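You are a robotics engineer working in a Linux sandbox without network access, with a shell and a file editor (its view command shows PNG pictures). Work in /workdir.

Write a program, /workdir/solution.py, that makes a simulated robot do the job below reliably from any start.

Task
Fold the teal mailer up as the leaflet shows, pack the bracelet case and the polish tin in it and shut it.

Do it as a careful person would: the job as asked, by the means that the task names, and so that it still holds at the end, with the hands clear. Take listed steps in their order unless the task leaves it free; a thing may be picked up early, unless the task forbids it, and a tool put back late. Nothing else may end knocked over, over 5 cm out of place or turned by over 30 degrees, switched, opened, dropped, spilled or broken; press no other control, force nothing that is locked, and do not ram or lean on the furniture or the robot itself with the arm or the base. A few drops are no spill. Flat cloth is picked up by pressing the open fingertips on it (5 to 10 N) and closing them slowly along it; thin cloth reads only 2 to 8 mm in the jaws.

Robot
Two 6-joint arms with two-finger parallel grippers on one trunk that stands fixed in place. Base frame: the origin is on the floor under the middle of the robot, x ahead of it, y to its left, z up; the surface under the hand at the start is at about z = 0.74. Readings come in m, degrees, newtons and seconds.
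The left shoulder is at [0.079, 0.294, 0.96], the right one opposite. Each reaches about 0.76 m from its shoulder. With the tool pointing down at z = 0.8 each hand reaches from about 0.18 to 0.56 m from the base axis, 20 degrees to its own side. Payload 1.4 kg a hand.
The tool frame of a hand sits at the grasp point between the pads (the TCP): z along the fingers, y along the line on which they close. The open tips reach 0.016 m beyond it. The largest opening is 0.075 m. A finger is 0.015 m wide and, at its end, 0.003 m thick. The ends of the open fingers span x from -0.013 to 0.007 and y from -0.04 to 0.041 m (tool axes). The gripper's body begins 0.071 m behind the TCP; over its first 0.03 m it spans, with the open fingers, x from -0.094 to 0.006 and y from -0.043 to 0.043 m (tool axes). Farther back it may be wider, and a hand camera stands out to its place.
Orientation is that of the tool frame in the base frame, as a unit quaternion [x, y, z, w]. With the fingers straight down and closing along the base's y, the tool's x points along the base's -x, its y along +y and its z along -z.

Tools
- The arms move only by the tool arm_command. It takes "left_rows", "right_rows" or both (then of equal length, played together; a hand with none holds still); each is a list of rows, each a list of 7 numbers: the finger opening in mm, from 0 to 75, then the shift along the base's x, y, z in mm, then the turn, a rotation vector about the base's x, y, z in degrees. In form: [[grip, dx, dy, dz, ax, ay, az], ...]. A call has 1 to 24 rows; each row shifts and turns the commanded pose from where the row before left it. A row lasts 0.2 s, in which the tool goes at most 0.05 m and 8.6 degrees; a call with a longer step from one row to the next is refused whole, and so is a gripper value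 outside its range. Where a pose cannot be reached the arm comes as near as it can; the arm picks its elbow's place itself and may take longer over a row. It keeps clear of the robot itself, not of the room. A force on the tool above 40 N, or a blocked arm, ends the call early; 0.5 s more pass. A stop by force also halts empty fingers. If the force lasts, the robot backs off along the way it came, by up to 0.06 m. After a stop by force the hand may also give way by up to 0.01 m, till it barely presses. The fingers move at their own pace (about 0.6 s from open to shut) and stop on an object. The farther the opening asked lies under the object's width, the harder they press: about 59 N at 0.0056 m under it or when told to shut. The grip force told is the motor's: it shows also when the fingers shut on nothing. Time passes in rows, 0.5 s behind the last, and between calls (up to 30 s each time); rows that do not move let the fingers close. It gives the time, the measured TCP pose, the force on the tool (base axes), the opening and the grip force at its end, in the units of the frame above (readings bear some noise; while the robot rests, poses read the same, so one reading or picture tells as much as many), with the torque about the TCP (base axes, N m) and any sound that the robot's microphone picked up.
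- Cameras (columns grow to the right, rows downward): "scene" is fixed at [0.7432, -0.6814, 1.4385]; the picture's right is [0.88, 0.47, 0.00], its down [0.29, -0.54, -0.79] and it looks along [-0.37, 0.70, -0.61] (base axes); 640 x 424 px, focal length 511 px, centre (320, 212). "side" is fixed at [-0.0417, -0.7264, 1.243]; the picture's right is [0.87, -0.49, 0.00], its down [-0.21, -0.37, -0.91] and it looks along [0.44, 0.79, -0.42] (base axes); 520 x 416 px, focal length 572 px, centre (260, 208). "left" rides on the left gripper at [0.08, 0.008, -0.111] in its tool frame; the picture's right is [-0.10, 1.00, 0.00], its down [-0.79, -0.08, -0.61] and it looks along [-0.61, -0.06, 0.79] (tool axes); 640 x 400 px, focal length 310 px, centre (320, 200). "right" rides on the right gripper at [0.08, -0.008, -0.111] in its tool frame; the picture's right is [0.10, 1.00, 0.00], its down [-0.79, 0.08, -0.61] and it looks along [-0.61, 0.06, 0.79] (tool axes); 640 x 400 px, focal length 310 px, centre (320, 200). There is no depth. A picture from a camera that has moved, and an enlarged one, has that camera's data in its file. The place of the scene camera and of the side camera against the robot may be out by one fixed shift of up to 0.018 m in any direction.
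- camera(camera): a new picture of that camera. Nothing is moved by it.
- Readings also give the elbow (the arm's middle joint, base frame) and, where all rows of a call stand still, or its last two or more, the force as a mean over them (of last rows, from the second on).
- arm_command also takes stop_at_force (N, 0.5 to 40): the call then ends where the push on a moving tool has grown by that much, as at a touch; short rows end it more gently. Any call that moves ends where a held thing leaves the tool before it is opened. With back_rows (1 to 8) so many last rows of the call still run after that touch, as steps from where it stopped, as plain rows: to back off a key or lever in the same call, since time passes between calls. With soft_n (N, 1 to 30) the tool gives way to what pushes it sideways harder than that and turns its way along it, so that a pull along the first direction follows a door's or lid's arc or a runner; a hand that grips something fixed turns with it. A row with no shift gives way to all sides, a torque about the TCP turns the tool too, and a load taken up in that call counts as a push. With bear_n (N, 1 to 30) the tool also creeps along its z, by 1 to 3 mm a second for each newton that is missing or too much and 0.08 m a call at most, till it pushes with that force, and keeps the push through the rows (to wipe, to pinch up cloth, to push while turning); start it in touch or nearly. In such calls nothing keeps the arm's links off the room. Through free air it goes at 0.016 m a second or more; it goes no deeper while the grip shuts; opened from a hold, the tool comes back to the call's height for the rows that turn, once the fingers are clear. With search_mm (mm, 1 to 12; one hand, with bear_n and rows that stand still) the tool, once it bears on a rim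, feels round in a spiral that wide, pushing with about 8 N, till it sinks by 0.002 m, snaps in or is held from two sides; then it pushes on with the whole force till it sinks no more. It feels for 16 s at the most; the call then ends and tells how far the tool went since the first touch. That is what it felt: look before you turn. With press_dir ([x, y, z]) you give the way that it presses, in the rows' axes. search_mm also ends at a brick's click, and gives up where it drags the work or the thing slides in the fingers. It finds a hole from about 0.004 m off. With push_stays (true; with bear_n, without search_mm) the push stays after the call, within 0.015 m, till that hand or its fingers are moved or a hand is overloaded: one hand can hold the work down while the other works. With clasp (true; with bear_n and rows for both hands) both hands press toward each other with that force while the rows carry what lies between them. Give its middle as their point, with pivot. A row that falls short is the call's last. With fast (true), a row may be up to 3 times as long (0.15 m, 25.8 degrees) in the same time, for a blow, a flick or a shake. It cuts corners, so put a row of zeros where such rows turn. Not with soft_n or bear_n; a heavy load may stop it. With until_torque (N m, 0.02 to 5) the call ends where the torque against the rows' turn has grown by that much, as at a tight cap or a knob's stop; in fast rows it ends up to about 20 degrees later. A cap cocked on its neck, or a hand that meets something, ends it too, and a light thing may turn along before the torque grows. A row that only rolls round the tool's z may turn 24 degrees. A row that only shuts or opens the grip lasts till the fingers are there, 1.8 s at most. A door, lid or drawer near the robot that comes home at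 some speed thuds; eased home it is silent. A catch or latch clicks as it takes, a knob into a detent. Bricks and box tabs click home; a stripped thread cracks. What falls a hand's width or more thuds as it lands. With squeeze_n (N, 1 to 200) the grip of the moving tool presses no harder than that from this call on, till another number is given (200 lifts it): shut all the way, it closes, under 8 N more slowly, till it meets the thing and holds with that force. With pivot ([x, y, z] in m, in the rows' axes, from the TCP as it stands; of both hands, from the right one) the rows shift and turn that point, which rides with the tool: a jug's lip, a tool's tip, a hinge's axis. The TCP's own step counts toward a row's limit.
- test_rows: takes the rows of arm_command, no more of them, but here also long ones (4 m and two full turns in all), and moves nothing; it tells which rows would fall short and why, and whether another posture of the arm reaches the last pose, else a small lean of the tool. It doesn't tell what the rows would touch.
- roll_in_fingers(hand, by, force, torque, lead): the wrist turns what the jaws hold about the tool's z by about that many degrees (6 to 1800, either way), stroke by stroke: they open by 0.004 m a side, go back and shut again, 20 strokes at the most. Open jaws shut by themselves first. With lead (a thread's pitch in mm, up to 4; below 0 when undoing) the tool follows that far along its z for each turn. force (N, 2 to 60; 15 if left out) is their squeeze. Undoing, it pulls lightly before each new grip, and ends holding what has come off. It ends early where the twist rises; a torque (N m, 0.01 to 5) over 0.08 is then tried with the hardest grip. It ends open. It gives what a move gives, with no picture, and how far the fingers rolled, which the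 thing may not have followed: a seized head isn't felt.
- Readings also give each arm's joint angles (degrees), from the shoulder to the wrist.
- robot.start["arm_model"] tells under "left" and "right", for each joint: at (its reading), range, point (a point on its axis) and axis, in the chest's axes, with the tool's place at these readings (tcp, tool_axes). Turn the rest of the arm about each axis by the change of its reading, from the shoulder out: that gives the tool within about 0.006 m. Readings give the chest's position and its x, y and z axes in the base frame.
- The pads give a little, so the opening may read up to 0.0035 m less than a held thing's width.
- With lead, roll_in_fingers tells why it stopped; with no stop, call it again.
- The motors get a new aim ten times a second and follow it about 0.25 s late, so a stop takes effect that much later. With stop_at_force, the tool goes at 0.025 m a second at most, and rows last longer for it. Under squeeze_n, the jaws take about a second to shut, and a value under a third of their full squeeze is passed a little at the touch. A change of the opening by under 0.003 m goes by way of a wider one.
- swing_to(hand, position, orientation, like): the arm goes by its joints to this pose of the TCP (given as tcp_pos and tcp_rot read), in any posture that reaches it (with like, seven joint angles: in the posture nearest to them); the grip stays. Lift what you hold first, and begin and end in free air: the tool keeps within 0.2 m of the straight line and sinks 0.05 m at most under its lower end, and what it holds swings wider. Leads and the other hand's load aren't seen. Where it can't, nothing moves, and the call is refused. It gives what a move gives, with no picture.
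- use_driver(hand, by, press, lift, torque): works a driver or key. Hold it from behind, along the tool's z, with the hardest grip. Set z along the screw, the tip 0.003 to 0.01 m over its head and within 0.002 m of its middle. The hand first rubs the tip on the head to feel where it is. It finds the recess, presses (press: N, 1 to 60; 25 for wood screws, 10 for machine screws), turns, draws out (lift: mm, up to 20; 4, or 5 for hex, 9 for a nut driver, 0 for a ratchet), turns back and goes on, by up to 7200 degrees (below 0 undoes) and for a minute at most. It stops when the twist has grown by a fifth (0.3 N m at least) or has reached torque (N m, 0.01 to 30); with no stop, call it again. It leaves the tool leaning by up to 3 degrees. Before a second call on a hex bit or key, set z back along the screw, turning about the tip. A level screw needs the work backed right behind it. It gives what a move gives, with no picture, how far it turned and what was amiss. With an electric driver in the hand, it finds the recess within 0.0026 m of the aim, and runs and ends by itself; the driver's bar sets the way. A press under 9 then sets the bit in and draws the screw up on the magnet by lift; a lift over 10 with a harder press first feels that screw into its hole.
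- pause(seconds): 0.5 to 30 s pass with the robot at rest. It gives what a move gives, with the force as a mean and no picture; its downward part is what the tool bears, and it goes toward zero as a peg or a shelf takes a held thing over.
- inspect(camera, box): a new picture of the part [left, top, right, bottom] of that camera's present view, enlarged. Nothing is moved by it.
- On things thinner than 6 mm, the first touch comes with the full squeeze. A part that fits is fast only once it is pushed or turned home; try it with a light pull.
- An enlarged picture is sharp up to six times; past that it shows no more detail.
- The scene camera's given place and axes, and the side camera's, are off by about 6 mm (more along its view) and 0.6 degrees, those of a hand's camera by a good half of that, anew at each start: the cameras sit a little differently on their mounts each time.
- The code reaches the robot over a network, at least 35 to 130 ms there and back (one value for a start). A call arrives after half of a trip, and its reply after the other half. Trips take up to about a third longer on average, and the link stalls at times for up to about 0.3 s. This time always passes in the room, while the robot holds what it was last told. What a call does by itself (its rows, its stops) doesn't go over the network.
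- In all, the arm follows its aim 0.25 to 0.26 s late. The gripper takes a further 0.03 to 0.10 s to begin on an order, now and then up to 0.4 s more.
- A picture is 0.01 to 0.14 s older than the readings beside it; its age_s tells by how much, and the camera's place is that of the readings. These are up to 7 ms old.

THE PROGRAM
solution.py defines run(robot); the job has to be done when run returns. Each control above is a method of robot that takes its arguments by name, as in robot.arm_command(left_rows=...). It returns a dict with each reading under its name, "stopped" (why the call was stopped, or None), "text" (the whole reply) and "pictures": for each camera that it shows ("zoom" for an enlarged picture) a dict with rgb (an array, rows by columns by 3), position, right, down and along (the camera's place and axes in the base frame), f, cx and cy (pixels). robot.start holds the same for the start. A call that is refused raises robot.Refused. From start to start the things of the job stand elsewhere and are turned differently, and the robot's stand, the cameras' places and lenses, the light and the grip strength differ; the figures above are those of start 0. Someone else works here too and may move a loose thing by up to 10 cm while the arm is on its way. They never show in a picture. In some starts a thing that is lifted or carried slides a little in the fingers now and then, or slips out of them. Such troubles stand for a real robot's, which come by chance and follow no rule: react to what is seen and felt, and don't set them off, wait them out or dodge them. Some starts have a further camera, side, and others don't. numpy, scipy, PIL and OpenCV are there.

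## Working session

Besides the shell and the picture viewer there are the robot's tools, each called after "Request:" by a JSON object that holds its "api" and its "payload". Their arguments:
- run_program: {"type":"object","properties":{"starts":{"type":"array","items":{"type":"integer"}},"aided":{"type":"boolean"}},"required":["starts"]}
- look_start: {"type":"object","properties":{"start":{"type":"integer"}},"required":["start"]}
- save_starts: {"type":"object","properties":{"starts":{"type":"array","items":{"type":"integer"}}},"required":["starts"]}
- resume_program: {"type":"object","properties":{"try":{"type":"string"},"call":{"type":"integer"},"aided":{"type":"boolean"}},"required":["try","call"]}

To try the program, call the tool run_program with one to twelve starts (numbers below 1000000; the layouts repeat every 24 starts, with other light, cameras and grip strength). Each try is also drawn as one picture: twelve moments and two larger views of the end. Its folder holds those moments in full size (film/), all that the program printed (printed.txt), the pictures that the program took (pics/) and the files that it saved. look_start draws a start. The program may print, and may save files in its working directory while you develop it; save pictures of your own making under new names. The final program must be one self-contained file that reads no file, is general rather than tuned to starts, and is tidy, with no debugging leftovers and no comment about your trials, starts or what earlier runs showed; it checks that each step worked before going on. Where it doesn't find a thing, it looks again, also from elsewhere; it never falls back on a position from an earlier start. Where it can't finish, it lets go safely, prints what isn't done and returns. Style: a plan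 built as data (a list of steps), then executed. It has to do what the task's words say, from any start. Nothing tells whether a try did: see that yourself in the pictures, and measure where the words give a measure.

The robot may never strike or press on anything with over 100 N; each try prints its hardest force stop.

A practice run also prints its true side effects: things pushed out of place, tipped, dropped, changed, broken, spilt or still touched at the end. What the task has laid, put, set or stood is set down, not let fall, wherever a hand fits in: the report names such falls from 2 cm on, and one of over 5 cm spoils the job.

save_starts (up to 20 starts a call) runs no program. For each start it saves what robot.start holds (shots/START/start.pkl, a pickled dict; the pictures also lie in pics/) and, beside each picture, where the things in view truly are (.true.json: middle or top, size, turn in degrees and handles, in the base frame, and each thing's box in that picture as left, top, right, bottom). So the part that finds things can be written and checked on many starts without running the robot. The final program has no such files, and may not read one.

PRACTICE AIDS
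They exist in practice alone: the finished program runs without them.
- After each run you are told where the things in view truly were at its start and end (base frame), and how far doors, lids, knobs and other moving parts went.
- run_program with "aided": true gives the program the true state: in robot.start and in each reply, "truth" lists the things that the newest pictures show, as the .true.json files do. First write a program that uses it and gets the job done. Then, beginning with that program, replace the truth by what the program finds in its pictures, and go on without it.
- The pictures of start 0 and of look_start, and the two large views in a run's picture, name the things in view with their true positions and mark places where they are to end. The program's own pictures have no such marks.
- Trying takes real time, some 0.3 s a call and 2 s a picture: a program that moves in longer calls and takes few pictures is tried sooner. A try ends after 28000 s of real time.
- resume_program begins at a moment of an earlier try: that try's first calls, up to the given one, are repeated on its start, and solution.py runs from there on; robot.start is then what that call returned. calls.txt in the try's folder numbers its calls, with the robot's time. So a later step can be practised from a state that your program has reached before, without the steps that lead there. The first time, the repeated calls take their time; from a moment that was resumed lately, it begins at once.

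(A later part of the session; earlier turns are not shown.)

```bash
cd /workdir; cat src/g_job.py
```

```text
# ---------------------------------------------------------------- the job

class Job(Carrier):
    SIDE_HINGE = {'near side': (86, -42, 0), 'far side': (-86, -42, 0)}
    LID_PANELS = {'near wing': ((82.3, 205, 0), -V, N, (-40, 160), 29, 18),
                  'far wing': ((-82.3, 200, 0), -N, V, (10, 160), 34, 18),
                  'flap': ((15, 243.5, 0), -N, V, (10, 160), 34, 0)}
    WALL_SHAPES = [{'front wall': (90, 1), 'wall top': (82, 2), 'inner wall': (98, 2)},
                   {'front wall': (50, 9), 'wall top': (38, 8), 'inner wall': (60, 18)},
                   {'front wall': (47, 7), 'wall top': (38, 9), 'inner wall': (8, 6)},
                   {'front wall': (47, 7), 'wall top': (4, 3), 'inner wall': (2, 2)}]
    LID_SHAPES = [{'back wall': (88, 1.5), 'lid': (90, 4), 'flap': (88, 2)},
                  {'back wall': (84, 4), 'lid': (60, 9), 'flap': (65, 6)},
                  {'back wall': (50, 7), 'lid': (45, 10), 'flap': (65, 6)}]

    def __init__(self, robot):
        super().__init__(robot)
        self.table, self.edge, self.done = Table(), None, set()
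        self.things = {'bracelet case': Thing('bracelet case', 125, 42, red_tint),
                       'polish tin': Thing('polish tin', 52, 52, blue_tint)}
        self.attempt, self.shapes = 0, [{}]

    # ---- checks

    def noted(self, what):
        return what in self.done

    def bent(self, name, least, most=125):
        return self.state.sigma(name) < Tracker.DOUBT and least <= self.state[name] <= most

    def work_place(self):
        """Square to the table, with the near side over its edge if the hands can work there."""
        x = np.clip(395, self.edge + 82, self.edge + 130) if self.edge > 240 else 385
        return np.array([0, x, 35 * self.front.side])

    def squared(self):
        return (abs(self.state['place'] - self.work_place()) < np.array([3, 6, 14]) * (1 + 0.3 * self.attempt)).all()

    def clearance(self, thing, pose):
        """The least distance of a thing at this pose from the blank's way to the work place and from the room for work."""
        moves = [self.state.place() @ M for phase in self.glide(self.work_place()) for M in phase]
        swept, outline = np.concatenate([apply(M, CARD.points[::4]) for M in moves]), apply(pose, thing.outline)
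        return min((outline[:, 1] * self.front.side).min() - 285, *(gap(swept, p) for p in np.r_[outline, pose[None, :3, 3]]))

    def is_aside(self, thing):
        return (thing.pose is not None and self.clearance(thing, thing.pose) > 8
                and (self.choose_grasp(self.front, thing, []) or (None, 90))[1] < 20)

    def all_aside(self):
        return all(map(self.is_aside, self.things.values()))

    def packed(self, name):
        thing = self.things[name]
        if thing.pose is None or name not in self.done:
            return False
        outline = apply(inv(self.state.place()), thing.footprint())
        return abs(outline[:, 0]).max() < 78 and abs(outline[:, 1]).max() < 60

    def curled(self):
        return self.state['wall top'] + self.state['inner wall'] > 25

    def latched(self):
        return self.link.clicks >= 2

    def lid_down(self):
        return self.bent('back wall', 80) and self.bent('lid', 78)

    # ---- steps

    def get_bearings(self):
        """Find the blank, calibrate the cameras and joints on it, and map the table."""
        if self.attempt:
            self.park(self.front, self.back)
        views = {camera: self.link.picture(camera) for camera in self.fixed}
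        _, mirror, *place = max(self.state.find_mailer(view, camera, (1, -1), np.array([430, 0])) for camera, view in views.items())
        self.state.mirror[1, 1] = mirror
        self.state.expect('place', place, [2, 20, 20])
        self.back, self.front = (self.link.arms[name] for name in ('right', 'left')[::mirror])
        if not self.survey():
            raise Trouble('the blank was not found')
        seen = dict.fromkeys(self.link.arms, 0)

        def look(camera):
            view = self.link.picture(camera)
            if self.state.update(view, camera):
                self.state.prepare(view, camera)
                self.table.add(view, self.state['place'][1])
                seen[camera] = seen.get(camera, 0) + 1
        for arm in self.link.arms.values():
            self.state.find_lens(arm)
            look(arm.name)
        for near, apart, height, yaw, pitch in ((80, 170, 190, 0, 0), (50, 150, 130, 55, 20), (30, 170, 110, 80, -5)):
            _, x, y = self.state['place']
            ways = {}
            for arm in self.link.arms.values():
                spot = (np.clip(x - near, 290, 400), np.clip(arm.side * (y - 40 * mirror) + apart, 60, 330) * arm.side, TABLE + height)
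                bulk = rot(-arm.side * yaw * Z) @ N
                ways[arm] = [way(self.local(hand(spot, bulk, lean(bulk, pitch))), 75)]
            self.move(ways)
            for camera in self.link.arms:
                look(camera)
        self.park(self.front, self.back)
        for camera in self.fixed:
            look(camera)
        self.edge = self.table.edge()
        for thing in self.things.values():
            thing.edge = self.edge
        log('   edge', self.edge, np.array(self.table.edges).T, seen)  #dev
        if min(seen['left'], seen['right']) >= 2:
            self.done.add('bearings')

    def free_spot(self, thing, pitch, arms, ys, merit):
        """The best tool pose, by a merit of the thing's pose, at which these arms can set it down on a free spot."""
        others, options = [other for other in self.things.values() if other is not thing], []
        for x in np.arange(max(self.edge + 25 + thing.length / 2, 310), 545, 15):
            for y in ys:
                pose = frame(p=(x, y, TABLE + thing.HEIGHT))
                outline = apply(pose, thing.outline)
                room = min(gap(outline, p) for other in others for p in np.r_[other.footprint(), other.pose[None, :3, 3]])
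                options.append((merit(pose) + 3 * min(room, 45), x, y))
        for _, x, y in sorted(options, reverse=True):
            poses = [hand((x, y, TABLE + thing.HEIGHT - self.GRASP_DEPTH), N, lean(N, p)) for p in (pitch, 0, 20)]
            if arms[0].margin(poses[0], frame(p=Z * 70) @ poses[0]) > 2 and all(max(map(arm.margin, poses[1:])) > 4 for arm in arms[1:]):
                return poses[0]
        raise Trouble(f'there is no room for the {thing.name}')

    def shelve(self, thing):
        """Take a thing to the side of the front hand, by way of the middle if it lies on the other side."""
        def middle(pose):
            n, v, _ = apply(inv(self.state.place()), pose[:3, 3])
            return 5 * min(0, max(abs(n) - 100, abs(v) - 90)) - 0.3 * abs(pose[1, 3]) - 0.3 * abs(pose[0, 3] - 340)

        def aside(pose):
            around = apply(pose, np.concatenate([thing.outline * s for s in (0.4, 0.8, 1.25)]))
            return (4 * min(self.clearance(thing, pose), 25) - 60 * self.table.covered(around)
                    - 0.1 * np.linalg.norm(pose[:2, 3] - [390, 350 * self.front.side]))
        others = [other for other in self.things.values() if other is not thing]
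        legs = [((self.front, self.front), np.arange(335, 460, 20) * self.front.side, aside)]
        if thing.pose[1, 3] * self.front.side < 0 and not self.choose_grasp(self.front, thing, others):
            legs.insert(0, ((self.back, self.front), np.arange(-140, 141, 20), middle))
        for arms, ys, merit in legs:
            pitch = self.pick(arms[0], thing, others)
            pose = self.free_spot(thing, pitch, arms, ys, merit)
            self.set_down(arms[0], thing, lambda: pose, 40, 20)
            self.shift(arms[0], Z * 25, 75)
            self.sight(arms[0], thing)
            if arms[0] is self.back:
                self.park(self.back)

    def set_aside(self):
        for thing in self.things.values():
            self.find(thing)
        for thing in sorted(self.things.values(), key=lambda thing: -thing.pose[1, 3] * self.front.side):
            if not self.is_aside(thing):
                self.shelve(thing)
        self.rise(self.front, 110)
        self.disturb()
        self.survey()

    def square_blank(self):
        self.drag(self.work_place(), self.edge)
        self.park(self.front, self.back)
        self.survey()

    def lift_near_side(self):
        overhang = self.state['place'][1] - 143 < self.edge - 4
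        self.pinch(self.front, 'near side', self.SIDE_HINGE['near side'], 57, V, *((26, -9) if overhang else (30, -2)))

    def lift_far_side(self):
        self.pin(self.back, (-100, 55), V, -V, height=100)
        pose = self.grasp_wall(self.front, 'near side', -35, V, 28)
        self.hoist(self.front, 'near side', pose, {'far side': 42, 'near side': -13}, self.back)
        self.let_go(self.front)
        self.measure(self.front, 'far side', 18, 50)

    def fold_side(self, name):
        far = name == 'far side'
        if self.state[name] < 11:
            return self.lift_far_side() if far else self.lift_near_side()
        self.pin(self.back, (30 if far else -10, 95), V)
        self.crease(self.front, name, self.SIDE_HINGE[name], 57, V, 170 if self.state[name] > 60 else 160, 20 if far else 10)
        self.rise(self.back)

    def fold_ear(self, name):
        arm = self.front if 'front' in name else self.back
        holder, away = self.other(arm), -outward(name)
        if apply(self.pose(arm), TIP) @ away > -40:
            self.park(arm)
        self.pin(holder, (10, 90 * away[1]), away, height=100)
        self.ear(arm, name, 152 + 4 * self.attempt)
        self.rise(holder, 110)

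    def lift_front_wall(self):
        self.park(self.back)
        pose = self.grasp_wall(self.front, 'near side', -10, V, -10)
        self.hoist(self.front, 'near side', pose, {'front wall': 45})
        self.let_go(self.front)
        self.measure(self.front, 'front wall', 20, 60)

    def hold_floor(self):
        self.hover(self.front, way(hand((0, -200, 130), -N, lean(V, 20)), self.front.grip))
        self.pin(self.back, (0, 18), V, -V, 33, force=9, height=100)

    def fold_front_wall(self):
        self.hold_floor()
        self.raise_front(self.front)
        self.rise(self.back, 110)

    def crease_wall_top(self):
        self.park(self.back)
        self.shapes = self.WALL_SHAPES[2:]
        self.curl(self.front)
        self.recognise(self.shapes, self.front)

    def roll_front_wall(self):
        if not self.curled():
            self.crease_wall_top()
        self.hold_floor()
        self.shapes = self.WALL_SHAPES
        self.roll_in(self.front, self.back)
        for name in ('front wall', 'near side', 'far side', 'near front ear', 'far front ear'):
            self.state.expect(name, 90, 1.5)
        self.done.add('rolled')

    def click_tabs(self):
        if self.state['front wall'] < 75:
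            self.roll_front_wall()
        elif self.attempt:
            self.approach(self.front, self.astride(20, 40), 70, squeeze_n=200)
        self.latch(self.front, 9 + self.attempt)
        self.disturb(8)
        if self.latched():
            self.shapes = [dict.fromkeys(('front wall', 'wall top', 'inner wall'), (90, 0.5))]
        self.recognise(self.shapes, self.front)

    def lift_back_wall(self):
        """Tip the tray back on its lid, then slide it to where the back hand can get round the lid."""
        goal = np.array([0, max(np.clip(self.edge + 190, 395, 415), self.edge + 85), 120 * self.front.side])
        pose = self.grasp_wall(self.front, 'near side', -10, V, 30)
        self.hoist(self.front, 'near side', pose, {'back wall': 50})
        points = [way(M @ pose, 0) for phase in self.glide(goal) for M in phase]
        self.move({self.front: points})
        self.settle(self.front, points[-1])
        self.state.expect('place', goal, [2.5, 6, 6])
        self.let_go(self.front)
        self.rise(self.front, 130)
        self.measure(self.front, 'back wall', 16, 50)

    def fold_lid_panel(self, name, peak):
        self.sweep(self.back, name, *self.LID_PANELS[name], peak + 5 * self.attempt)

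    def fold_back_wall(self):
        self.raise_lid(self.back, self.front)
        self.park(self.front, self.back)
        self.survey()

    def pack(self, name, v, bulk, roll):
        thing, arm = self.things[name], self.front
        others = [other for other in self.things.values() if other is not thing]
        if self.attempt:
            self.find(thing)
        if thing.pose[1, 3] * arm.side < 0:
            self.shelve(thing)
        self.rise(arm, 130)
        pitch = self.pick(arm, thing, others)

        def goal():
            spot = (0, v, 1 + thing.HEIGHT - self.GRASP_DEPTH + thing.width / 2 * sind(roll))
            return self.state.place() @ hand(spot, bulk, lean(bulk, pitch) + V * sind(roll)) @ self.state.mirror
        self.set_down(arm, thing, goal, 80, 7)
        self.rise(arm, 110, 75)
        self.disturb(3)
        self.look(arm)
        if self.sight(arm, thing) is not None:
            self.done.add(name)

    def close_lid(self):
        self.shapes = self.LID_SHAPES
        trim = self.lower_lid(self.back, self.front)
        self.tuck(self.front, self.back, trim, -55 + 2 * self.attempt)
        self.park(self.back)
        self.hover(self.front, way(hand((70, -30, 190), -N), 75))
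        self.peek('free', at=(0, 0, 60), half=150)  #dev
        self.recognise(self.shapes, self.front)

    def press_home(self):
        if not self.lid_down():
            self.close_lid()
        self.press_lid(self.front)
        self.hover(self.front, way(hand((70, 0, 150), -N), 75))
        self.recognise(self.shapes, self.front)
        verdicts = [self.boxed(self.front.name)]
        self.park(self.front)
        self.peek('end', at=(0, 0, 60), half=150)  #dev
        verdicts += [self.boxed(camera) for camera in self.fixed]
        if True in verdicts and False not in verdicts:
            self.done.add('shut')

    def recover(self):
        """Let go, get the hands clear and find the mailer again."""
        for arm in self.link.arms.values():
            arm.command = arm.pose.copy()
            if arm.load is not None and arm.width > 20:
                self.shift(arm, -Z * np.clip(apply(self.pose(arm), TIP)[2] - 4, 0, 200), rows=8, stop_at_force=12)
            arm.load = None
            self.shift(arm, grip=min(75, arm.width + 12), rows=3, squeeze_n=200)
            self.withdraw(arm, 60)
            self.rise(arm, 170)
        self.park(self.front, self.back)
        self.disturb(8)
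        self.state.loosen('creases', 2)
        self.recognise(self.shapes)


# Each step: what it is for, how it is done, how one tells that it is done, and how often it may be tried.
PLAN = [
    ('find the blank', (Job.get_bearings,), (Job.noted, 'bearings'), 3),
    ('set the case and the tin aside', (Job.set_aside,), (Job.all_aside,), 6),
    ('square the blank', (Job.square_blank,), (Job.squared,), 6),
    ('fold the near side up', (Job.fold_side, 'near side'), (Job.bent, 'near side', 74), 15),
    ('fold the far side up', (Job.fold_side, 'far side'), (Job.bent, 'far side', 74), 7),
    ('set the near side upright', (Job.fold_side, 'near side'), (Job.bent, 'near side', 74), 2),
    *[(f'fold the {ear} in', (Job.fold_ear, ear), (Job.bent, ear, 68), 3)
      for ear in ('near front ear', 'far front ear', 'near back ear', 'far back ear')],
    ('lift the front wall', (Job.lift_front_wall,), (Job.bent, 'front wall', 12), 3),
    ('fold the front wall up', (Job.fold_front_wall,), (Job.bent, 'front wall', 38), 3),
    ('crease the wall top', (Job.crease_wall_top,), (Job.curled,), 3),
    ('roll the inner wall over the ears', (Job.roll_front_wall,), (Job.noted, 'rolled'), 3),
    ('click the tabs home', (Job.click_tabs,), (Job.latched,), 5),
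    ('lift the back wall', (Job.lift_back_wall,), (Job.bent, 'back wall', 10), 3),
    ('fold the near wing', (Job.fold_lid_panel, 'near wing', 166), (Job.bent, 'near wing', 90), 4),
    ('fold the far wing', (Job.fold_lid_panel, 'far wing', 166), (Job.bent, 'far wing', 90), 4),
    ('fold the flap', (Job.fold_lid_panel, 'flap', 110), (Job.bent, 'flap', 52), 3),
    ('fold the back wall up', (Job.fold_back_wall,), (Job.bent, 'back wall', 25), 2),
    ('pack the bracelet case', (Job.pack, 'bracelet case', 27, -N, 10), (Job.packed, 'bracelet case'), 5),
    ('pack the polish tin', (Job.pack, 'polish tin', -27, V, 0), (Job.packed, 'polish tin'), 5),
    ('lead the lid over and tuck the flap in', (Job.close_lid,), (Job.lid_down,), 4),
    ('press the lid shut', (Job.press_home,), (Job.noted, 'shut'), 2),
]


def carry_out(job, action, check, tries):
    """Try a step till its check holds; returns None, or why it does not."""
    reason = 'it did not take'
    for job.attempt in range(tries):
        if check[0](job, *check[1:]):
            return None
        try:
            action[0](job, *action[1:])
        except Trouble as trouble:
            reason = str(trouble)
            log('!! trouble', reason)  #dev
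            job.recover()
    return None if check[0](job, *check[1:]) else reason
```

```bash
cd /workdir; cat src/e_ops.py
```

```text
# ---------------------------------------------------------------- moving and looking

def way(pose, grip, force=None, contact=None):
    """A waypoint: tool pose, opening, and the force that the tool should bear at a point."""
    return pose, grip, force, TIP if contact is None else apply(inv(pose), contact)


def shifted(point, by):
    return way(frame(p=by) @ point[0], point[1])


def raised(point, height):
    return shifted(point, Z * height)


def outward(name):
    """Level direction from a crease to the free end of its panel, in the flat blank."""
    return np.cross(Z, PANELS[name][2])


class Hands:
    """Moves given in the mailer's frame, and the pictures that keep that frame up to date."""

    def __init__(self, robot):
        self.link = Link(robot)
        self.state = Tracker(self.link)
        self.fixed = {name: View(picture) for name, picture in robot.start['pictures'].items() if name not in self.link.arms}
        self.front, self.back = self.link.arms['left'], self.link.arms['right']

    def other(self, arm):
        return self.front if arm is self.back else self.back

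    def local(self, pose):
        """A tool pose of the base frame in the mailer's frame."""
        return inv(self.state.place()) @ pose @ self.state.mirror

    def pose(self, arm):
        return self.local(self.state.tool(arm))

    def miss(self, arm, point):
        return apply(point[0], TIP) - apply(self.pose(arm), TIP)

    def move(self, ways, trims=None, **options):
        place, mirror = self.state.place(), self.state.mirror

        def command(arm, pose, force, contact):
            goal = place @ frame(p=trims[arm] if trims else np.zeros(3)) @ pose @ mirror
            return self.state.command(arm, goal, None if force is None else place[:3, :3] @ force, apply(mirror, contact))
        self.link.follow({arm: [(command(arm, pose, force, contact), grip) for pose, grip, force, contact in points]
                          for arm, points in ways.items()}, **options)

    def lead(self, ways, every=3, limit=22, trims=None, **options):
        """Follow waypoints in short stretches, making up for the lag of the soft joints after each."""
        trims = trims or {arm: np.zeros(3) for arm in ways}
        for first in range(0, max(map(len, ways.values())), every):
            stretch = {arm: points[first:first + every] or points[-1:] for arm, points in ways.items()}
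            self.move(stretch, trims, **options)
            for arm, points in stretch.items():
                trim = trims[arm] + 0.7 * self.miss(arm, points[-1])
                trims[arm] = trim * min(1, limit / np.linalg.norm(trim))
        return trims

    def shift(self, arm, by=(0, 0, 0), grip=None, rows=2, **options):
        by = self.state.place()[:3, :3] @ by
        self.link.follow({arm: [(frame(p=by * (i + 1) / rows) @ arm.command, arm.grip if grip is None else grip)
                                for i in range(rows)]}, **options)

    def settle(self, arm, point, times=1, limit=14):
        """Make up for what the soft joints fall short of a waypoint."""
        total = np.zeros(3)
        for _ in range(times):
            miss = self.miss(arm, point)
            if np.linalg.norm(miss) > 45:
                raise Trouble(f'the {arm.name} hand did not get to its place')
            if np.linalg.norm(miss) < 1.5:
                break
            wanted = (total + miss) * min(1, limit / np.linalg.norm(total + miss))
            self.shift(arm, wanted - total)
            total = wanted

    def wait(self, seconds):
        self.link.call('pause', seconds=seconds)

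    def rise(self, arm, height=100, grip=None):
        pose = self.pose(arm)
        self.move({arm: [raised(way(pose, arm.grip if grip is None else grip), max(0, height - apply(pose, TIP)[2]))]})

    def withdraw(self, arm, distance):
        """Draw the hand back along its fingers."""
        self.move({arm: [way(self.pose(arm) @ frame(p=-Z * d), arm.grip) for d in (10, distance)]})

    def park(self, *arms):
        self.move({arm: [way(self.local(hand((340, 340 * arm.side, TABLE + 170), N)), arm.grip)] for arm in arms})

    def hover(self, arm, point, **options):
        """Go to a waypoint in free air; if the arm ends far from it, its command is taken anew from the readings."""
        self.move({arm: [point]}, **options)
        if self.link.distance(arm.command, arm.pose, 14, 3) > 1:
            log('   resync', arm.name, self.link.distance(arm.command, arm.pose, 1, 99), self.link.distance(arm.command, arm.pose, 999, 1))  #dev
            arm.command = arm.pose.copy()
            self.move({arm: [point]})

    def approach(self, arm, point, height, **options):
        """Go to above a waypoint and look from there."""
        self.hover(arm, raised(point, height), **options)
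        self.look(arm)

    def picture(self, camera):
        """A picture of the mailer; a fixed camera's is enlarged."""
        if camera in self.link.arms:
            return self.link.picture(camera)
        view = self.fixed[camera]
        frames = CARD.frames(self.state.place(), self.state['creases'])[CARD.panel]
        pixels = view.project(np.einsum('nij,nj->ni', frames[:, :3, :3], CARD.points) + frames[:, :3, 3])
        low, high = np.maximum(pixels.min(0) - 25, 0), np.minimum(pixels.max(0) + 25, view.size)
        return self.link.picture(camera, [*low, *high] if (high - low).min() > 40 else None)

    def look(self, arm):
        """Update the state from a hand's camera; if nothing fits, see whether the mailer has been moved."""
        share = self.state.update(self.picture(arm.name), arm.name)
        if not share and self.survey():
            share = self.state.update(self.picture(arm.name), arm.name)
        return share

    def survey(self):
        """Update the state from a fixed camera, searching the table if the mailer is not where it was."""
        if any(self.state.update(self.picture(camera), camera) for camera in self.fixed):
            return True
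        self.state.loosen('creases', 3)
        for camera in self.fixed:
            view, kept = self.link.picture(camera), (self.state.x.copy(), self.state.P.copy())
            score, _, *place = self.state.find_mailer(view, camera, [self.state.mirror[1, 1]], self.state['place'][1:])
            self.state.expect('place', place, [2.5, 7, 7])
            log('   search', score, np.array(place))  #dev
            if score > 0.3 and self.state.update(self.picture(camera), camera):
                return True
            self.state.x, self.state.P = kept
        return False

    def recognise(self, shapes, *arms):
        """Of the shapes that the mailer may have, each a table of creases' angles and their spread, take the best fit."""
        kept, fits = (self.state.x.copy(), self.state.P.copy()), []
        for shape in shapes:
            self.state.x, self.state.P = (values.copy() for values in kept)
            for name, (angle, spread) in shape.items():
                self.state.expect(name, angle, spread)
            shares = [self.state.update(self.picture(camera), camera) for camera in (*self.fixed, *(arm.name for arm in arms))]
            fits.append((sum(shares), self.state.x, self.state.P))
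        log('   shapes', np.array([fit[0] * 100 for fit in fits]))  #dev
        share, self.state.x, self.state.P = max(fits, key=lambda fit: fit[0])
        return share > 0 or self.survey()

    def disturb(self, shift=4):
        self.state.loosen('place', [shift / 3, shift, shift])

    def measure(self, arm, name, guess, most=130):
        """Find the angle of a crease that has just been worked on, with as many pictures as it takes."""
        angles, seen = np.arange(0, most, 2.5), False
        scores = -np.minimum(((angles - guess) / 12) ** 2, np.minimum(((angles - self.state[name]) / 15) ** 2 + 3, 8))
        self.state.expect(name, guess, 99)
        for camera in (arm.name, *self.fixed, self.other(arm).name, None):
            if camera is None:
                self.withdraw(arm, 60)
            view = self.picture(camera := camera or arm.name)
            if self.state.update(view, camera):
                scores, seen = scores + self.state.scan(view, camera, name, angles), True
                best = angles[scores.argmax()]
                self.peek_scan(name, best, scores.max() - scores[abs(angles - best) > 8].max())  #dev
                if scores.max() - scores[abs(angles - best) > 8].max() > (7 if abs(best - guess) < 15 else 25):
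                    break
        if not seen:
            raise Trouble(f'the {name} could not be seen')
        self.state.expect(name, angles[scores.argmax()], 3)
        return self.state[name]


# ---------------------------------------------------------------- the ways to bend the card

class Folder(Hands):
    ASLANT = 20

    def pin(self, arm, at, away, bulk=-N, tilt=25, force=11, height=80, level=0, brace=(0, 0, 0)):
        """Press on the card with shut fingers, the hand leaning away."""
        point = way(hand((*at, level), bulk, lean(-away, tilt)), 0)
        self.move({arm: [raised(point, height), raised(point, 8)]}, squeeze_n=200)
        self.settle(arm, raised(point, 8))
        self.move({arm: [point, way(point[0], 0, Z * force + brace)]}, step=12)

    def glide(self, goal):
        """The motions, in its present frame, that first turn the mailer about its middle and then shift it to a place."""
        whole = inv(self.state.place()) @ self.state.place(goal)
        spin, middle = rotvec(whole[:3, :3]), 38 * V
        shift = apply(whole, middle) - middle
        return ([about(middle, spin * s) for s in np.linspace(0, 1, int(abs(spin[2]) / 4) + 2)],
                [about(middle, spin, shift * s) for s in np.linspace(0, 1, int(np.linalg.norm(shift) / 12) + 2)])

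    def drag(self, goal, edge):
        """Slide the blank to a place under two fingertips."""
        def plan(arm):
            options, (turning, shifting) = [], self.glide(goal)
            for n in (0, 35, -35):
                for v in (180, 140, 215) if arm is self.back else (-105, -150):
                    ends = [apply(self.state.place() @ M, (n, v, 0)) for M in (turning[0], *shifting[::len(shifting) - 1])]
                    radial = unit((np.mean(ends, 0) - arm.shoulder) * [1, 1, 0])
                    for pitch in (10, 20, 32):
                        spare = arm.margin(*(hand(end + Z * h, radial, lean(radial, pitch)) for end in ends for h in (0, 80)))
                        merit = min(spare, 8) + min(0, min(end[0] for end in ends) - edge - 30) - 0.01 * len(options)
                        options.append((merit, (n, v, 0), self.local(hand(np.zeros(3), radial, lean(radial, pitch)))))
            _, spot, pose = max(options, key=lambda option: option[0])
            return lambda M, z=0, force=None: way(frame(pose[:3, :3], apply(M, spot) + Z * z - pose[:3, :3] @ TIP), 0, force)
        still = np.eye(4)
        for arm in (self.front, self.back):
            self.approach(arm, plan(arm)(still), 80, squeeze_n=200)
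        fingers, phases = {arm: plan(arm) for arm in (self.front, self.back)}, self.glide(goal)
        self.move({arm: [at(still, 80), at(still, 8)] for arm, at in fingers.items()})
        self.move({arm: [at(still), at(still, 0, Z * 5)] for arm, at in fingers.items()}, step=12)
        for moves in phases:
            ways = {arm: [at(M, 0, Z * 5 - np.clip((at(moves[-1])[0] - at(moves[0])[0])[:3, 3] / 4, -2.5, 2.5)) for M in moves]
                    for arm, at in fingers.items()}
            self.move(ways)
            for _ in range(2):
                turn = self.state.place()[:3, :3]
                self.link.follow({arm: [(frame(p=turn @ (self.miss(arm, points[-1]) * [1, 1, 0])) @ arm.command, 0)]
                                  for arm, points in ways.items()}, step=6)
        self.move({arm: [at(moves[-1], 5)] for arm, at in fingers.items()}, step=12)
        self.move({arm: [at(moves[-1], 100)] for arm, at in fingers.items()})
        self.state.expect('place', goal, [2.5, 7, 7])

    def pinch(self, arm, name, hinge, length, bulk, roll, tilt):
        """Hold the card down with one finger, squeeze the panel's rim with the other and roll the hand to lift it."""
        out, angle = outward(name), self.state[name]
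        span = length * cosd(angle) + 4
        opening = min(75, span + 13)
        spot = np.array(hinge, float) + out * (span - opening)

        def at(height, turn, width, grip, force=None):
            return way(hand(spot + Z * height, bulk, lean(out, turn), -out, width), grip, force, spot + Z * height)
        self.approach(arm, at(0, tilt, opening, opening), 45, squeeze_n=200)
        self.move({arm: [at(9, tilt, opening, opening)]})
        spot = spot + self.miss(arm, at(9, tilt, opening, opening)) * [1, 1, 0]
        self.move({arm: [at(0, tilt, opening, opening), at(0, tilt, opening, opening, Z * 15)]}, step=15)
        self.shift(arm, grip=length - 1, rows=3, squeeze_n=11)
        turns = np.r_[tilt + 1:2:1.5, 2:roll + 1:2.5]
        self.move({arm: [at(0, t, arm.width, length - 1, Z * 15 + out * 4 * min(1, (t - tilt) / 6)) for t in turns]})
        if arm.width > length + 1:
            self.wait(3)
        self.move({arm: [at(0, roll, 75, 75), at(45, roll, 75, 75)]}, squeeze_n=200, step=15)
        self.hover(arm, way(hand(hinge + 90 * Z - 85 * bulk, bulk, lean(bulk, 5)), 75))
        self.disturb()
        self.measure(arm, name, angle + 9, 60)

    def crease(self, arm, name, hinge, length, bulk, peak, pitch):
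        """Lead a lifted panel over with the pad of one open finger, far enough for it to spring back upright."""
        out, hinge, radius = outward(name), np.array(hinge, float), length - 14

        def at(angle, bite=8):
            if angle <= 90:
                spot = out * (length * cosd(angle) + HALF_CARD - bite * np.clip((80 - angle) / 30, 0, 1))
                spot = spot + Z * max(5, length * sind(angle) - 14)
            else:
                spot = out * (radius * cosd(angle) + HALF_CARD) + Z * (radius * sind(angle) + HALF_CARD)
            return way(hand(hinge + spot, bulk, lean(bulk, pitch), out, 75), 75)
        angle = max(10, self.state[name] - 18)
        self.approach(arm, at(angle, -7), 50, squeeze_n=200)
        self.move({arm: [at(angle, -7)]})
        self.settle(arm, at(angle, -7))
        self.move({arm: [at(a) for a in steps(angle, peak, 9)]})
        self.settle(arm, at(peak), 2)
        self.wait(6)
        self.peek('peak', arm)  #dev
        self.move({arm: [at(a, 0) for a in np.linspace(peak, 0.577 * peak - 14, 8)]})
        self.rise(arm)
        self.disturb()
        self.measure(arm, name, 0.55 * peak - 4)
        for ear in (child for child in CREASES if PANELS[child][0] == name):
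            self.state.loosen(ear, 5)

    def grasp_wall(self, arm, name, v, bulk, pitch):
        """Shut the fingers on a side wall; returns the tool's pose there."""
        out = outward(name)

< truncated lines 282-340 >
...le(arm, at(*outside))
        self.move({arm: [at(a, push=np.interp(a, [0, 10, 80, 130], [0, 5, 4, 1])) for a in steps(start, peak, 10.5)]})
        self.settle(arm, at(peak))
        self.wait(6)
        self.peek('peak', arm)  #dev
        rest = 0.577 * peak - 10
        self.move({arm: [at(a) for a in np.linspace(peak, rest, 8)] + [at(rest, 80)]})
        self.disturb()
        self.state.loosen(PANELS[name][0], 5)
        self.measure(arm, name, 82)

    @staticmethod
    def on_inner_wall(wall, curl, lever):
        """A point of the inner wall, with the front wall at an angle and the two creases above it bent by so much."""
        up, top, inner = (lean(-V, 90 + a) for a in (wall, wall + 0.75 * curl, wall + curl))
        return -64.5 * V + 57 * up + 4.7 * top + lever * inner

    def raise_front(self, arm):
        """Slide a fingertip under the lifted front wall and lead it up against the ears."""
        def at(wall, curl=12):
            return way(hand(self.on_inner_wall(wall, curl, 34) + 3 * lean(-V, wall + curl), -N, lean(V, 38)), 0)

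        def under(clear):
            angle = self.state['front wall']
            v = -64.5 - 118 * cosd(angle) + (118 * sind(angle) - 10) * 0.58 - 4 - clear
            return way(hand((0, v, 10), -N, lean(V, 38)), 0)
        self.approach(arm, under(42), 70, squeeze_n=200)
        self.move({arm: [under(42)]})
        self.settle(arm, under(42))
        self.move({arm: [under(0)]}, step=20)
        self.move({arm: [at(wall) for wall in np.linspace(40, 87, 8)]}, step=15)
        self.settle(arm, at(87))
        self.wait(5)
        self.peek('up', arm)  #dev
        self.move({arm: [at(wall, 4) for wall in (80, 66, 52, 38)] + [shifted(at(38, 0), (0, -35, 15)), shifted(at(38, 0), (0, -35, 70))]})
        self.disturb()
        self.measure(arm, 'front wall', 49, 100)

    def curl(self, arm):
        """Grip the inner wall and roll the hand while bearing down, so that the front wall gives way and the wall top bends."""
        def at(wall, curl, grip=0, lever=28, push=0):
            along = lean(V, min(40, 90 - wall - curl)) - N * np.tan(np.radians(self.ASLANT))
            return way(hand(self.on_inner_wall(wall, curl, lever), -N, along), grip, Z * push)
        self.approach(arm, at(self.state['front wall'], 1, 40, 85), 0, squeeze_n=200)
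        start = self.state['front wall'], 1
        self.move({arm: [at(*start, 40, 85), at(*start, 40)]})
        self.settle(arm, at(*start, 40))
        self.shift(arm, grip=0, rows=1, squeeze_n=40)
        self.shift(arm, rows=2)
        if not 0.2 < arm.width < 4:
            raise Trouble('the fingers did not take the inner wall')
        path = [(*start, 0), (72, 14, 3), (80, 28, 8), (76, 44, 8), (60, 68, 5), (42, 90, 4)]
        for first, last in zip(path, path[1:]):
            self.move({arm: [at(wall, curl, push=push) for wall, curl, push in np.linspace(first, last, 5)[1:]]})
            self.peek('g%d_%d_%d' % last, arm)  #dev
        self.wait(5)
        self.move({arm: [at(wall, curl) for wall, curl in np.linspace((42, 90), (48, 48), 7)[1:]]})
        self.shift(arm, grip=50, rows=3, squeeze_n=200)
        self.withdraw(arm, 60)
        self.disturb(10)

    def roll_in(self, arm, holder):
        """Roll the inner wall over the ears with one finger, pressing near its crease, while the other backs the front wall."""
        def at(wall, curl, lever):
            spot = self.on_inner_wall(wall, curl, lever) + 3 * lean(-V, wall + curl)
            roll = np.interp(wall + curl, [150, 190, 235], [38, 30, 0])
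            gap = np.interp(curl, [80, 120], [6, 2]) - (spot + 64.5 * V) @ lean(-V, wall)
            opening = np.interp(curl, [55, 85], [56, min(75, gap / sind(wall + roll))])
            return way(hand(spot, -N, lean(V, roll), V, opening), opening, Z * np.interp(curl, [60, 105], [0, 150 / lever]))

        def through(*stages):
            for first, last in zip(stages, stages[1:]):
                self.move({arm: [at(*stage) for stage in np.linspace(first, last, 6)]})
                self.peek('c%d_%d_%d' % last, arm)  #dev
        start = self.state['front wall'] - 12, min(100, self.state['wall top'] + self.state['inner wall']), 40
        self.approach(arm, at(*start), 70, squeeze_n=200)
        self.move({arm: [at(*start)]})
        self.settle(arm, at(*start))
        through(start, *(stage for stage in ((62, 58, 42), (79, 75, 36), (84, 92, 24), (85, 108, 22)) if stage[1] > start[1] - 12))
        self.rise(holder, 110)
        self.park(holder)
        through((85, 108, 22), (86, 122, 38), (87, 142, 45))

    @staticmethod
    def astride(height, grip, push=0):
        """The jaws over the front wall, the outer pad against it."""
        return way(hand((0, -65.5, height), -N, -Z, -V, grip), grip, Z * push)

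    def latch(self, arm, force):
        """Pinch the two walls together, rub the inner one's tabs into their slots and press the wall top till they click."""
        self.move({arm: [self.astride(20, 38, 3), self.astride(13, 40, 3)]})
        self.move({arm: [self.astride(13, width) for width in (34, 28, 22, 16, 10, 5, 0, 0)]})
        self.peek('pinched', arm)  #dev
        if not 4 < arm.width < 8.5:
            raise Trouble('the fingers do not hold the double wall')
        self.shift(arm, rows=3, squeeze_n=10)
        pinch = self.pose(arm)
        self.move({arm: [way(pinch, 0, Z * force * 2)] * 3}, step=8)
        self.peek('rubbed', arm)  #dev
        self.move({arm: [way(pinch, 0)]}, step=12)
        n, v, _ = apply(self.pose(arm), TIP)
        self.shift(arm, grip=45, rows=3, squeeze_n=200)
        self.rise(arm, 75)

        def top(height, push=0):
            return way(hand((n, v + 0.5, height), -V * 0.5 - N * 0.86), 0, Z * push)
        if self.link.clicks < 2:
            self.move({arm: [top(75), top(75), top(66)]})
            self.settle(arm, top(66))
            self.move({arm: [top(58)] + [top(58, force)] * 4}, step=8)
            self.peek('top', arm)  #dev
        self.rise(arm, 110)

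    def sweep(self, arm, name, hinge, bulk, away, hold, tilt, aslant, peak):
        """Put a finger under a panel of the raised lid, have the lid pressed down, and lead the panel over."""
        out, hinge, holder = outward(name), np.array(hinge, float), self.other(arm)
        across, start = 1 - abs(out @ away), max(15, self.state[name])

        def at(angle, back=0, clear=0, push=0):
            panel, face = out * cosd(angle) + Z * sind(angle), out * sind(angle) - Z * cosd(angle)
            spot = hinge + panel * np.interp(angle, [20, 70], [30, 37]) + face * (HALF_CARD + clear) + out * (2.5 + 3.5 * across) * sind(angle) + away * back
            along = lean(-away, tilt) - (N + V - away) * sind(aslant * np.interp(angle, [50, 130], [1, 0.3]))
            return way(hand(spot + Z * max(0, 5 - spot[2]), bulk, along), 0, face * push)
        if start < 30:
            self.pin(holder, (20, 25), -V, tilt=5, force=7, height=100)
            self.disturb()
            outside = at(0, 30 + 12 * across)
            self.approach(arm, outside, 110, squeeze_n=200)
            self.move({arm: [outside]})
            self.settle(arm, outside)
            self.move({arm: [at(0, 5 + 7 * across), at(15, 5 * across)]}, step=20)
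            self.peek('under', arm)  #dev
            self.rise(holder, 85)
        self.pin(holder, hold, -V, tilt=30, force=9, height=85)
        if start >= 30:
            self.move({arm: [raised(at(start, clear=16), 80), at(start, clear=16)]}, squeeze_n=200)
        points = [at(a, push=np.interp(a, [20, 50, 150, 176], [0, 3, 3, 5])) for a in steps(start, peak, 10)]
        trims = self.lead({arm: points + points[-1:] * 3})
        log('   trim', trims[arm], self.miss(arm, points[-1]))  #dev
        self.wait(5)
        self.peek('peak', arm)  #dev
        self.move({arm: [at(a, clear=np.interp(peak - a, [25, 60], [0, 8])) for a in np.linspace(peak, 0.58 * peak - 17, 7)]})
        self.rise(arm, 130)
        self.rise(holder, 120)
        self.disturb(6)
        self.state.loosen('back wall', 4)
        self.state.loosen('lid', 2)
        self.measure(arm, name, 0.58 * peak)

    @staticmethod
    def behind_lid(wall, lid, back=0, push=0):
        """Shut fingertips on the outside of the lid, with its two creases at these angles."""
        face = lean(V, wall + lid)
        spot = 64.5 * V + 57 * lean(V, 90 + wall) + 104 * lean(V, 90 + wall + lid) + face * (1 + 2.5 * sind(wall + lid)) + V * back
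        return way(hand(spot + Z * max(0, 5 - spot[2]), -N, lean(-V, 34) - N * sind(8)), 0, face * push)

    def raise_lid(self, arm, holder):
        """Lead the back wall up against the ears with a fingertip behind the lid."""
        at = self.behind_lid
        self.pin(holder, (20, 20), -V, tilt=35, force=7, height=110)
        self.disturb()
        self.approach(arm, at(0, 0, 45), 130, squeeze_n=200)
        self.move({arm: [at(0, 0, 45)]})
        self.settle(arm, at(0, 0, 45))
        self.move({arm: [at(0, 0, 5)]}, step=20)
        self.move({arm: [at(a, a / 9, push=1.5) for a in np.linspace(8, 90, 10)] + [at(90, 20, push=2)]}, step=25)
        self.wait(6)
        self.peek('up', arm, half=260)  #dev
        self.move({arm: [at(90, 10)] + [at(a, 8) for a in (75, 60, 45)] + [at(45, 8, 35), raised(at(45, 8, 35), 70)]})
        self.withdraw(holder, 140)
        self.state.expect('back wall', 48, 8)
        self.state.expect('lid', 8, 4)
        self.disturb(6)

    def cradle(self, gape, back=0, push=0):
        """Open jaws over the rear fold: one finger on the lid, the other behind the back wall."""
        wall = min(90, 180 - gape - np.interp(gape, [105, 125], [max(18, self.state['lid']), self.state['lid']]))
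        roll = np.clip(gape + 8.5, 30, 39.5)
        lever = min(100, (75 * cosd(roll) - 2 - back) / max(cosd(gape), 0.1))
        face = lean(V, 180 - gape)
        spot = 64.5 * V + 57 * lean(V, 90 + wall) + lever * lean(-V, 90 + gape) + face * 2.5
        return way(hand(spot, -N, lean(-V, roll) - N * sind(7), -V, 75), 75, face * push, spot)

    def lower_lid(self, arm, holder):
        """Lead the lid over till it is ajar, while the other hand stops the tray from sliding."""
        stop = way(hand((0, -68.5, 42), -N, lean(V, 38)), 0)
        start = 180 - self.state['back wall'] - self.state['lid']
        if start > 50:
            self.approach(holder, shifted(stop, -12 * V), 60, squeeze_n=200)
            self.move({holder: [shifted(stop, -12 * V), stop]}, step=15)
            self.settle(holder, stop)
        self.approach(arm, shifted(self.cradle(start, 12), 55 * V), 70, squeeze_n=200)
        self.move({arm: [shifted(self.cradle(start, 12), V * by) for by in (30, 5)]}, step=25)
        if start > 50:
            self.move({arm: [self.cradle(gape, 12, push=2) for gape in steps(start, 47, 7)[1:]]}, step=25)
            self.peek('a47', arm, at=(0, 30, 80), half=200)  #dev
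            self.move({holder: [shifted(stop, by) for by in ((0, -20, 0), (0, -60, 35))]}, step=20)
        path = [self.cradle(gape, back, push=1) for gape, back in ((43, 12), (39, 12), (35, 12), (32, 10), (31, 5), (31, 1), (31, 1), (31, 1))]
        trims = self.lead({arm: path}, 2, 14, step=12)
        self.peek('cradle', arm, at=(0, 0, 80), half=150)  #dev
        log('   trim', trims[arm], self.miss(arm, path[-1]))  #dev
        self.state.expect('back wall', 89, 2)
        self.state.expect('lid', 60, 5)
        self.state.loosen('flap', 4)
        self.disturb(6)
        if np.linalg.norm(self.miss(arm, path[-1])) > 15:
            raise Trouble('the lid does not go down')
        return trims[arm]

    def tuck(self, arm, holder, trim, reach):
        """Push the flap's edge in over the front wall and lower the lid behind it."""
        def finger(v, z):
            return way(hand((0, v, z), -N, lean(V, 12) - N * sind(5)), 0)
        self.approach(arm, finger(-115, 75), 40, squeeze_n=200)
        edge = [(-40 - 49 * cosd(a), 120 - 49 * sind(a)) for a in np.linspace(min(self.state['flap'], 75) - 31, 68, 5)]
        path = [finger(v - 3, max(68, z - 14)) for v, z in edge] + [finger(reach, 68)] * 3
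        self.move({arm: [shifted(path[0], -14 * V)]})
        self.settle(arm, shifted(path[0], -14 * V))
        trims = self.lead({arm: path, holder: [self.cradle(31)]}, 2, 22, {arm: np.zeros(3), holder: trim}, step=12)
        self.peek('bent', arm, at=(0, 0, 80), half=150)  #dev
        log('   trim', trims[arm], self.miss(arm, path[-1]), trims[holder], self.miss(holder, self.cradle(31)))  #dev
        down = [self.cradle(gape, push=push) for gape, push in ((27, 1), (23, 2), (19, 3), (16, 3))]
        trims = self.lead({arm: [finger(reach, z) for z in (66, 64, 63, 63)], holder: down}, 2, 22, trims, step=8)
        self.peek('in', arm, at=(0, 0, 80), half=150)  #dev
        log('   trim', trims[arm], self.miss(arm, finger(reach, 63)), trims[holder], self.miss(holder, down[-1]))  #dev
        self.move({arm: [finger(-75, 68), finger(-125, 110)], holder: [self.cradle(14, push=2)]}, step=15)
        self.peek('off', holder, at=(0, 0, 80), half=150)  #dev
        self.move({holder: [self.cradle(5, push=3)] * 3}, step=8)
        self.wait(4)
        self.peek('down', holder, at=(0, 0, 80), half=150)  #dev
        self.move({holder: [shifted(self.cradle(5), by) for by in ((0, 4, 5), (0, 20, 35), (0, 70, 120))]}, step=15)
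        self.disturb(6)

    def press_lid(self, arm):
        """Press the lid's front fold down till it is flush with the wall."""
        def top(height, push=0):
            return way(hand((0, -54, height), -N, lean(-N, 5)), 0, Z * push)
        self.approach(arm, top(58), 65, squeeze_n=200)
        self.move({arm: [top(75), top(58, 1), top(58, 2)]}, step=10)
        self.settle(arm, top(57))
        self.peek('home', arm, at=(0, 0, 60), half=150)  #dev
        self.wait(6)
        self.rise(arm, 120, 75)
        self.disturb(3)

    def boxed(self, camera):
        """Whether the teal in a picture fills the outline of the shut box and nothing sticks out; None if it is hidden."""
        view = self.link.picture(camera)
        self.state.prepare(view, camera)

        def outline(grow, top):
            corners = apply(self.state.place(), box((-87 - grow, 87 + grow), (-65 - grow, 67 + grow), (-grow, top + grow)))
            hull = cv2.convexHull(np.int32(view.project(corners)))
            return cv2.fillConvexPoly(np.zeros(view.teal.shape, np.uint8), hull, 1) > 0
        shown, teal = view.hidden == 0, view.teal > 0.15
        inside, around = outline(-5, 58), outline(40, 130) & ~outline(9, 58)
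        log('   boxed', camera, shown[inside].mean() * 100, shown[around].mean() * 100, teal[inside & shown].mean() * 100, (teal & around & shown).sum() / inside.sum() * 100)  #dev
        if min(shown[inside].mean(), shown[around].mean()) < 0.6:
            return None
        return teal[inside & shown].mean() > 0.75 and (teal & around & shown).sum() < 0.015 * inside.sum()
```

```bash
cd /workdir; cat src/y_dev.py; cat st.sh; cat r.sh; cat exp/lib.py | head -50
```

```text
import pickle,io,base64,time
np.set_printoptions(precision=1,suppress=True,linewidth=200)
LOG=open('log.txt','w'); CALLS=[0]; TRUTH={}; JOB=[None]; ROBOT=[None]; OVER=[True]
def log(*a):
    print(*[np.round(x,1) if isinstance(x,(np.ndarray,float)) else x for x in a],file=LOG); LOG.flush()
def short(n): return ''.join(w[0] for w in n.split()) if ' ' in n else n
class Spy:
    Refused=Exception
    def __init__(s,r): s.r=r; s.start=r.start; s.Refused=r.Refused; ROBOT[0]=s
    def __getattr__(s,name):
        def f(**k):
            r=getattr(s.r,name)(**k); CALLS[0]+=1; j=JOB[0]
            if r.get('truth'):
                t=r['truth']; t=t['things'] if isinstance(t,dict) else t
                if r.get('pictures'): TRUTH['new']={x['name']:x for x in t}; TRUTH.update(TRUTH['new'])
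            ex=[l for l in r['text'].split('\n') if not l.startswith(('time:','left_','right_','chest ','stops so far','left joints allow','right joints allow','truth'))]
            if ex and name not in('camera','inspect'): log('  [%d]'%CALLS[0],' | '.join(ex)[:230])
            if 'time' in r: TRUTH['time']=r['time']
            return r
        return f
def true_angles(j,new=True):
    nf={'right':'near','left':'far'} if j.state.mirror[1,1]>0 else {'right':'far','left':'near'}; out={}
    for n,x in (TRUTH.get('new',{}) if new else TRUTH).items():
        if n.startswith('teal mailer ') and 'now' in x:
            w=n[12:].replace('lid flap','flap').replace('lid wing','wing').split(); w[0]=nf.get(w[0],w[0]); out[' '.join(w)]=x['now']
    return out
_play=Link.play
def play(s,parts,*a):
    try: return _play(s,parts,*a)
    finally:
        j=JOB[0]
        for arm in parts: open('data.txt','a').write(repr([CALLS[0],arm.name,parts[arm][-1][0].tolist(),arm.pose.tolist(),arm.joints.tolist(),arm.force.tolist(),arm.torque.tolist(),apply(j.pose(arm),TIP).tolist(),arm.width,arm.squeeze])+'\n')
Link.play=play
_update=Tracker.update; SEEN={}
def update(s,view,camera):
    j=JOB[0]; arm=s.link.arms.get(camera); before=j.pose(arm) if arm else None; p0=s['place']; sh=_update(s,view,camera); ta=true_angles(j); txt=[]
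    for n in CREASES:
        if n in ta and (abs(ta[n]-SEEN.get(n,0))>1.5 or abs(ta[n]-s[n])>4) and s.sigma(n)<15: txt.append('%s=%.0f/%.0f~%.0f'%(short(n),ta[n],s[n],s.sigma(n))); SEEN[n]=ta[n]
    m=TRUTH.get('new',{}).get('teal mailer')
    if m:
        tr=np.array([(m['yaw']+90)%180-90,m['centre'][0]*1000,m['centre'][1]*1000]); txt.append('B%s err%s'%(tr.round(),(s['place']-tr).round()))
        if m['tilt']: txt.append('TILT %s'%m['tilt'])
    if arm: now=j.pose(arm); txt.append('d%s %.1f'%((apply(now,TIP)-apply(before,TIP)).round(),np.linalg.norm(rotvec(now[:3,:3]@before[:3,:3].T))))
    log(CALLS[0],camera,'%.2f'%sh,*txt)
    if OVER[0]:
        i,p,n,o,J=s.linearise(view,camera); im=np.uint8(view.rgb[...,::-1]).copy(); im[view.hidden>0]//=2
        for q,f in zip(p,o): cv2.circle(im,tuple(np.int32(q*8)),7,(0,0,255) if f else (0,255,255),-1,cv2.LINE_AA,3)
        cv2.imwrite('o%03d_%s.png'%(CALLS[0],camera),im[::-1,::-1] if arm else im)
    return sh
Tracker.update=update
def peek(j,tag,arm=None,at=None,half=170,cam='scene'):
    at=(apply(j.pose(arm),TIP) if arm else np.zeros(3)) if at is None else np.array(at,float)
    cam=cam if cam in j.fixed else 'scene'; v=j.fixed[cam]; P=apply(j.state.place(),at); p=v.project(P); w=half*v.focal/v.depth(P)
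    view=j.link.picture(cam,[*np.maximum(p-[w,.66*w],0),*np.minimum(p+[w,.66*w],v.size)]); cv2.imwrite('v%03d_%s.png'%(CALLS[0],tag),np.uint8(view.rgb[...,::-1]))
    ta=true_angles(j); txt=['%s=%.0f'%(short(n),x) for n,x in ta.items() if abs(x-SEEN.get(n,0))>1.5]; SEEN.update(ta); m=TRUTH.get('new',{}).get('teal mailer',{})
    log(CALLS[0],'>>',tag,*txt,'tilt %s'%m['tilt'] if m.get('tilt') else '',*(('F',(j.state.place()[:3,:3].T@arm.force).round(),'tip',apply(j.pose(arm),TIP).round(),'w',arm.width) if arm else ()))
Hands.peek=peek
Hands.peek_scan=lambda j,n,b,m:log('   scan',short(n),b,'true',true_angles(j,False).get(n),'margin',m)
def cheat(j):
    for n,x in true_angles(j,False).items(): j.state.expect(n,x,1)
def begin(robot,cls):
    j=JOB[0]=cls(Spy(robot)); return j
def save(j):
    class P(pickle.Pickler):
        def persistent_id(s,o):
            if o is ROBOT[0]: return 'robot'
            if isinstance(o,type) and globals().get(o.__name__) is o and o.__module__==Hands.__module__: return o.__name__
            if o is red_tint or o is blue_tint: return o.__name__
            if isinstance(o,np.ndarray) and o.size>50000 and o.dtype!=bool: return 'none'
    with open(f'state{CALLS[0]}.pkl','wb') as f: j.table.grid=None; P(f).dump((j,CALLS[0],SEEN)); j.table.grid=Table().grid
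    log('saved',CALLS[0],'t',TRUTH.get('time'))
def restore(robot):
    spy=Spy(robot)
    class U(pickle.Unpickler):
        def persistent_load(s,p): return spy if p=='robot' else None if p=='none' else globals()[p]
    j,CALLS[0],seen=min((U(io.BytesIO(base64.b64decode(x))).load() for x in STATES),key=lambda x:sum(np.abs(a.pose[:3,3]-1000*np.array(robot.start[n+'_tcp_pos'])).sum()+np.abs(a.joints-np.array(robot.start[n+'_joint angles'])[a.JOINTS]).sum() for n,a in x[0].link.arms.items())); SEEN.update(seen); JOB[0]=j
    if hasattr(j,'table'): j.table.grid=Table().grid
    return j
def peek_thing(j,t,score):
    x=TRUTH.get('new',{}).get(t.name); p=t.pose[:3,3]
    log('   thing',t.name[:3],'%.2f'%score,p[:2].round(),*(('err',(p-np.array(x['centre'])*1000-[0,0,8.5]).round(),'tilt',x['tilt']) if x else ()))
Hands.peek_thing=peek_thing
def steps_run(j,first=0,last=99):
    import traceback
    for i,(what,action,check,tries) in enumerate(PLAN):
        if first<=i<=last:
            log('##',i,what,'t=%.0f'%TRUTH.get('time',0)); c=CALLS[0]
            try: r=carry_out(j,action,check,tries)
            except Exception: r=traceback.format_exc()
            if CALLS[0]>c and not r: j.next_step=i+1; save(j)
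            if r: log('!! FAILED',i,what,r); print('FAILED',i,what,r[-300:]); return False
    return True
_scan=Tracker.scan
def scan(s,view,camera,name,angles):
    j=JOB[0]; r=j.link.robot; j.link.robot=None
    keep={k:getattr(view,k) for k in('pose','given','focal','centre','size')}
    pickle.dump((dict(x=s.x,P=s.P,pivot=s.pivot,mirror=s.mirror),{n:a.__dict__ for n,a in s.link.arms.items()},keep,cv2.imencode('.png',np.uint8(view.rgb+.5))[1],camera,name,true_angles(j,False)),open('scan%03d.pkl'%CALLS[0],'wb'))
    j.link.robot=r; return _scan(s,view,camera,name,angles)
Tracker.scan=scan
def resync(j,robot,call):
    CALLS[0]=call
    for a in j.link.arms.values(): a.read(robot.start); a.command=a.pose.copy(); a.grip=a.width
#!/bin/bash
# st.sh START FIRSTSTEP LASTSTEP [maxlines] [pattern]: log of steps of last run (R=run)
cd /workdir; n=${R:-$(ls -d runs/*|tail -1|cut -c6-8)}
for s in ${1//,/ }; do echo "== $s"; awk -v f=$2 -v t=$3 '/^## /{k=$2} k>=f&&k<=t' runs/${n}_start$s/log.txt | grep -E "${5:-.}" | sed 's/ B\[.*//; s/  */ /g; s/ hand out of reach, approached as far as the arm can: row [0-9]* (row [0-9]*: / OOR /; s/\. / /g; s/\.\]/]/g' | cut -c1-150 | head -${4:-40}; done
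#!/bin/bash
# r.sh [FROM [pattern [TO]]] : short log of all starts of the last run (S=start to pick one, R=run)
cd /workdir; n=${R:-$(ls -d runs/*|tail -1|cut -c6-8)}
for d in runs/${n}_start${S:-*}; do echo "== $d"; awk -v f=${1:-0} -v t=${3:-99999} '{c=$1; gsub(/[^0-9]/,"",c); if(c!="")k=c+0; if(k>=f&&k<=t)print}' $d/log.txt | grep -E "${2:->>|scan|^  \[|saved| 0\.00 |!!|##|^   }" | sed 's/ B\[.*//; s/  */ /g; s/ hand out of reach, approached as far as the arm can: row [0-9]* (row [0-9]*: the arm/ OOR/; s/\. / /g; s/\.\]/]/g' | awk '{k=$2 $3 $4; if($3=="OOR"&&k==p){n++;next} if(n)print "   (+" n ")"; n=0; p=k; print}' | cut -c1-150 | head -${H:-150}; done
def adopt(old):
    j=Job.__new__(Job); j.__dict__.update(old.__dict__); JOB[0]=j; j.table=Table(); j.done=set(); j.attempt=0; j.edge=300
    j.things={'bracelet case':Thing('bracelet case',125,42,red_tint),'polish tin':Thing('polish tin',52,52,blue_tint)}
    j.link.clicks=2
    for n,a in j.link.arms.items():
        a.side=1 if n=='left' else -1; a.load=None; a.shoulder=a.points[0]; a.easy_joints=np.array([0,20,90,70,90,0.])
    for v in j.fixed.values(): v.given=v.pose
    return j
```

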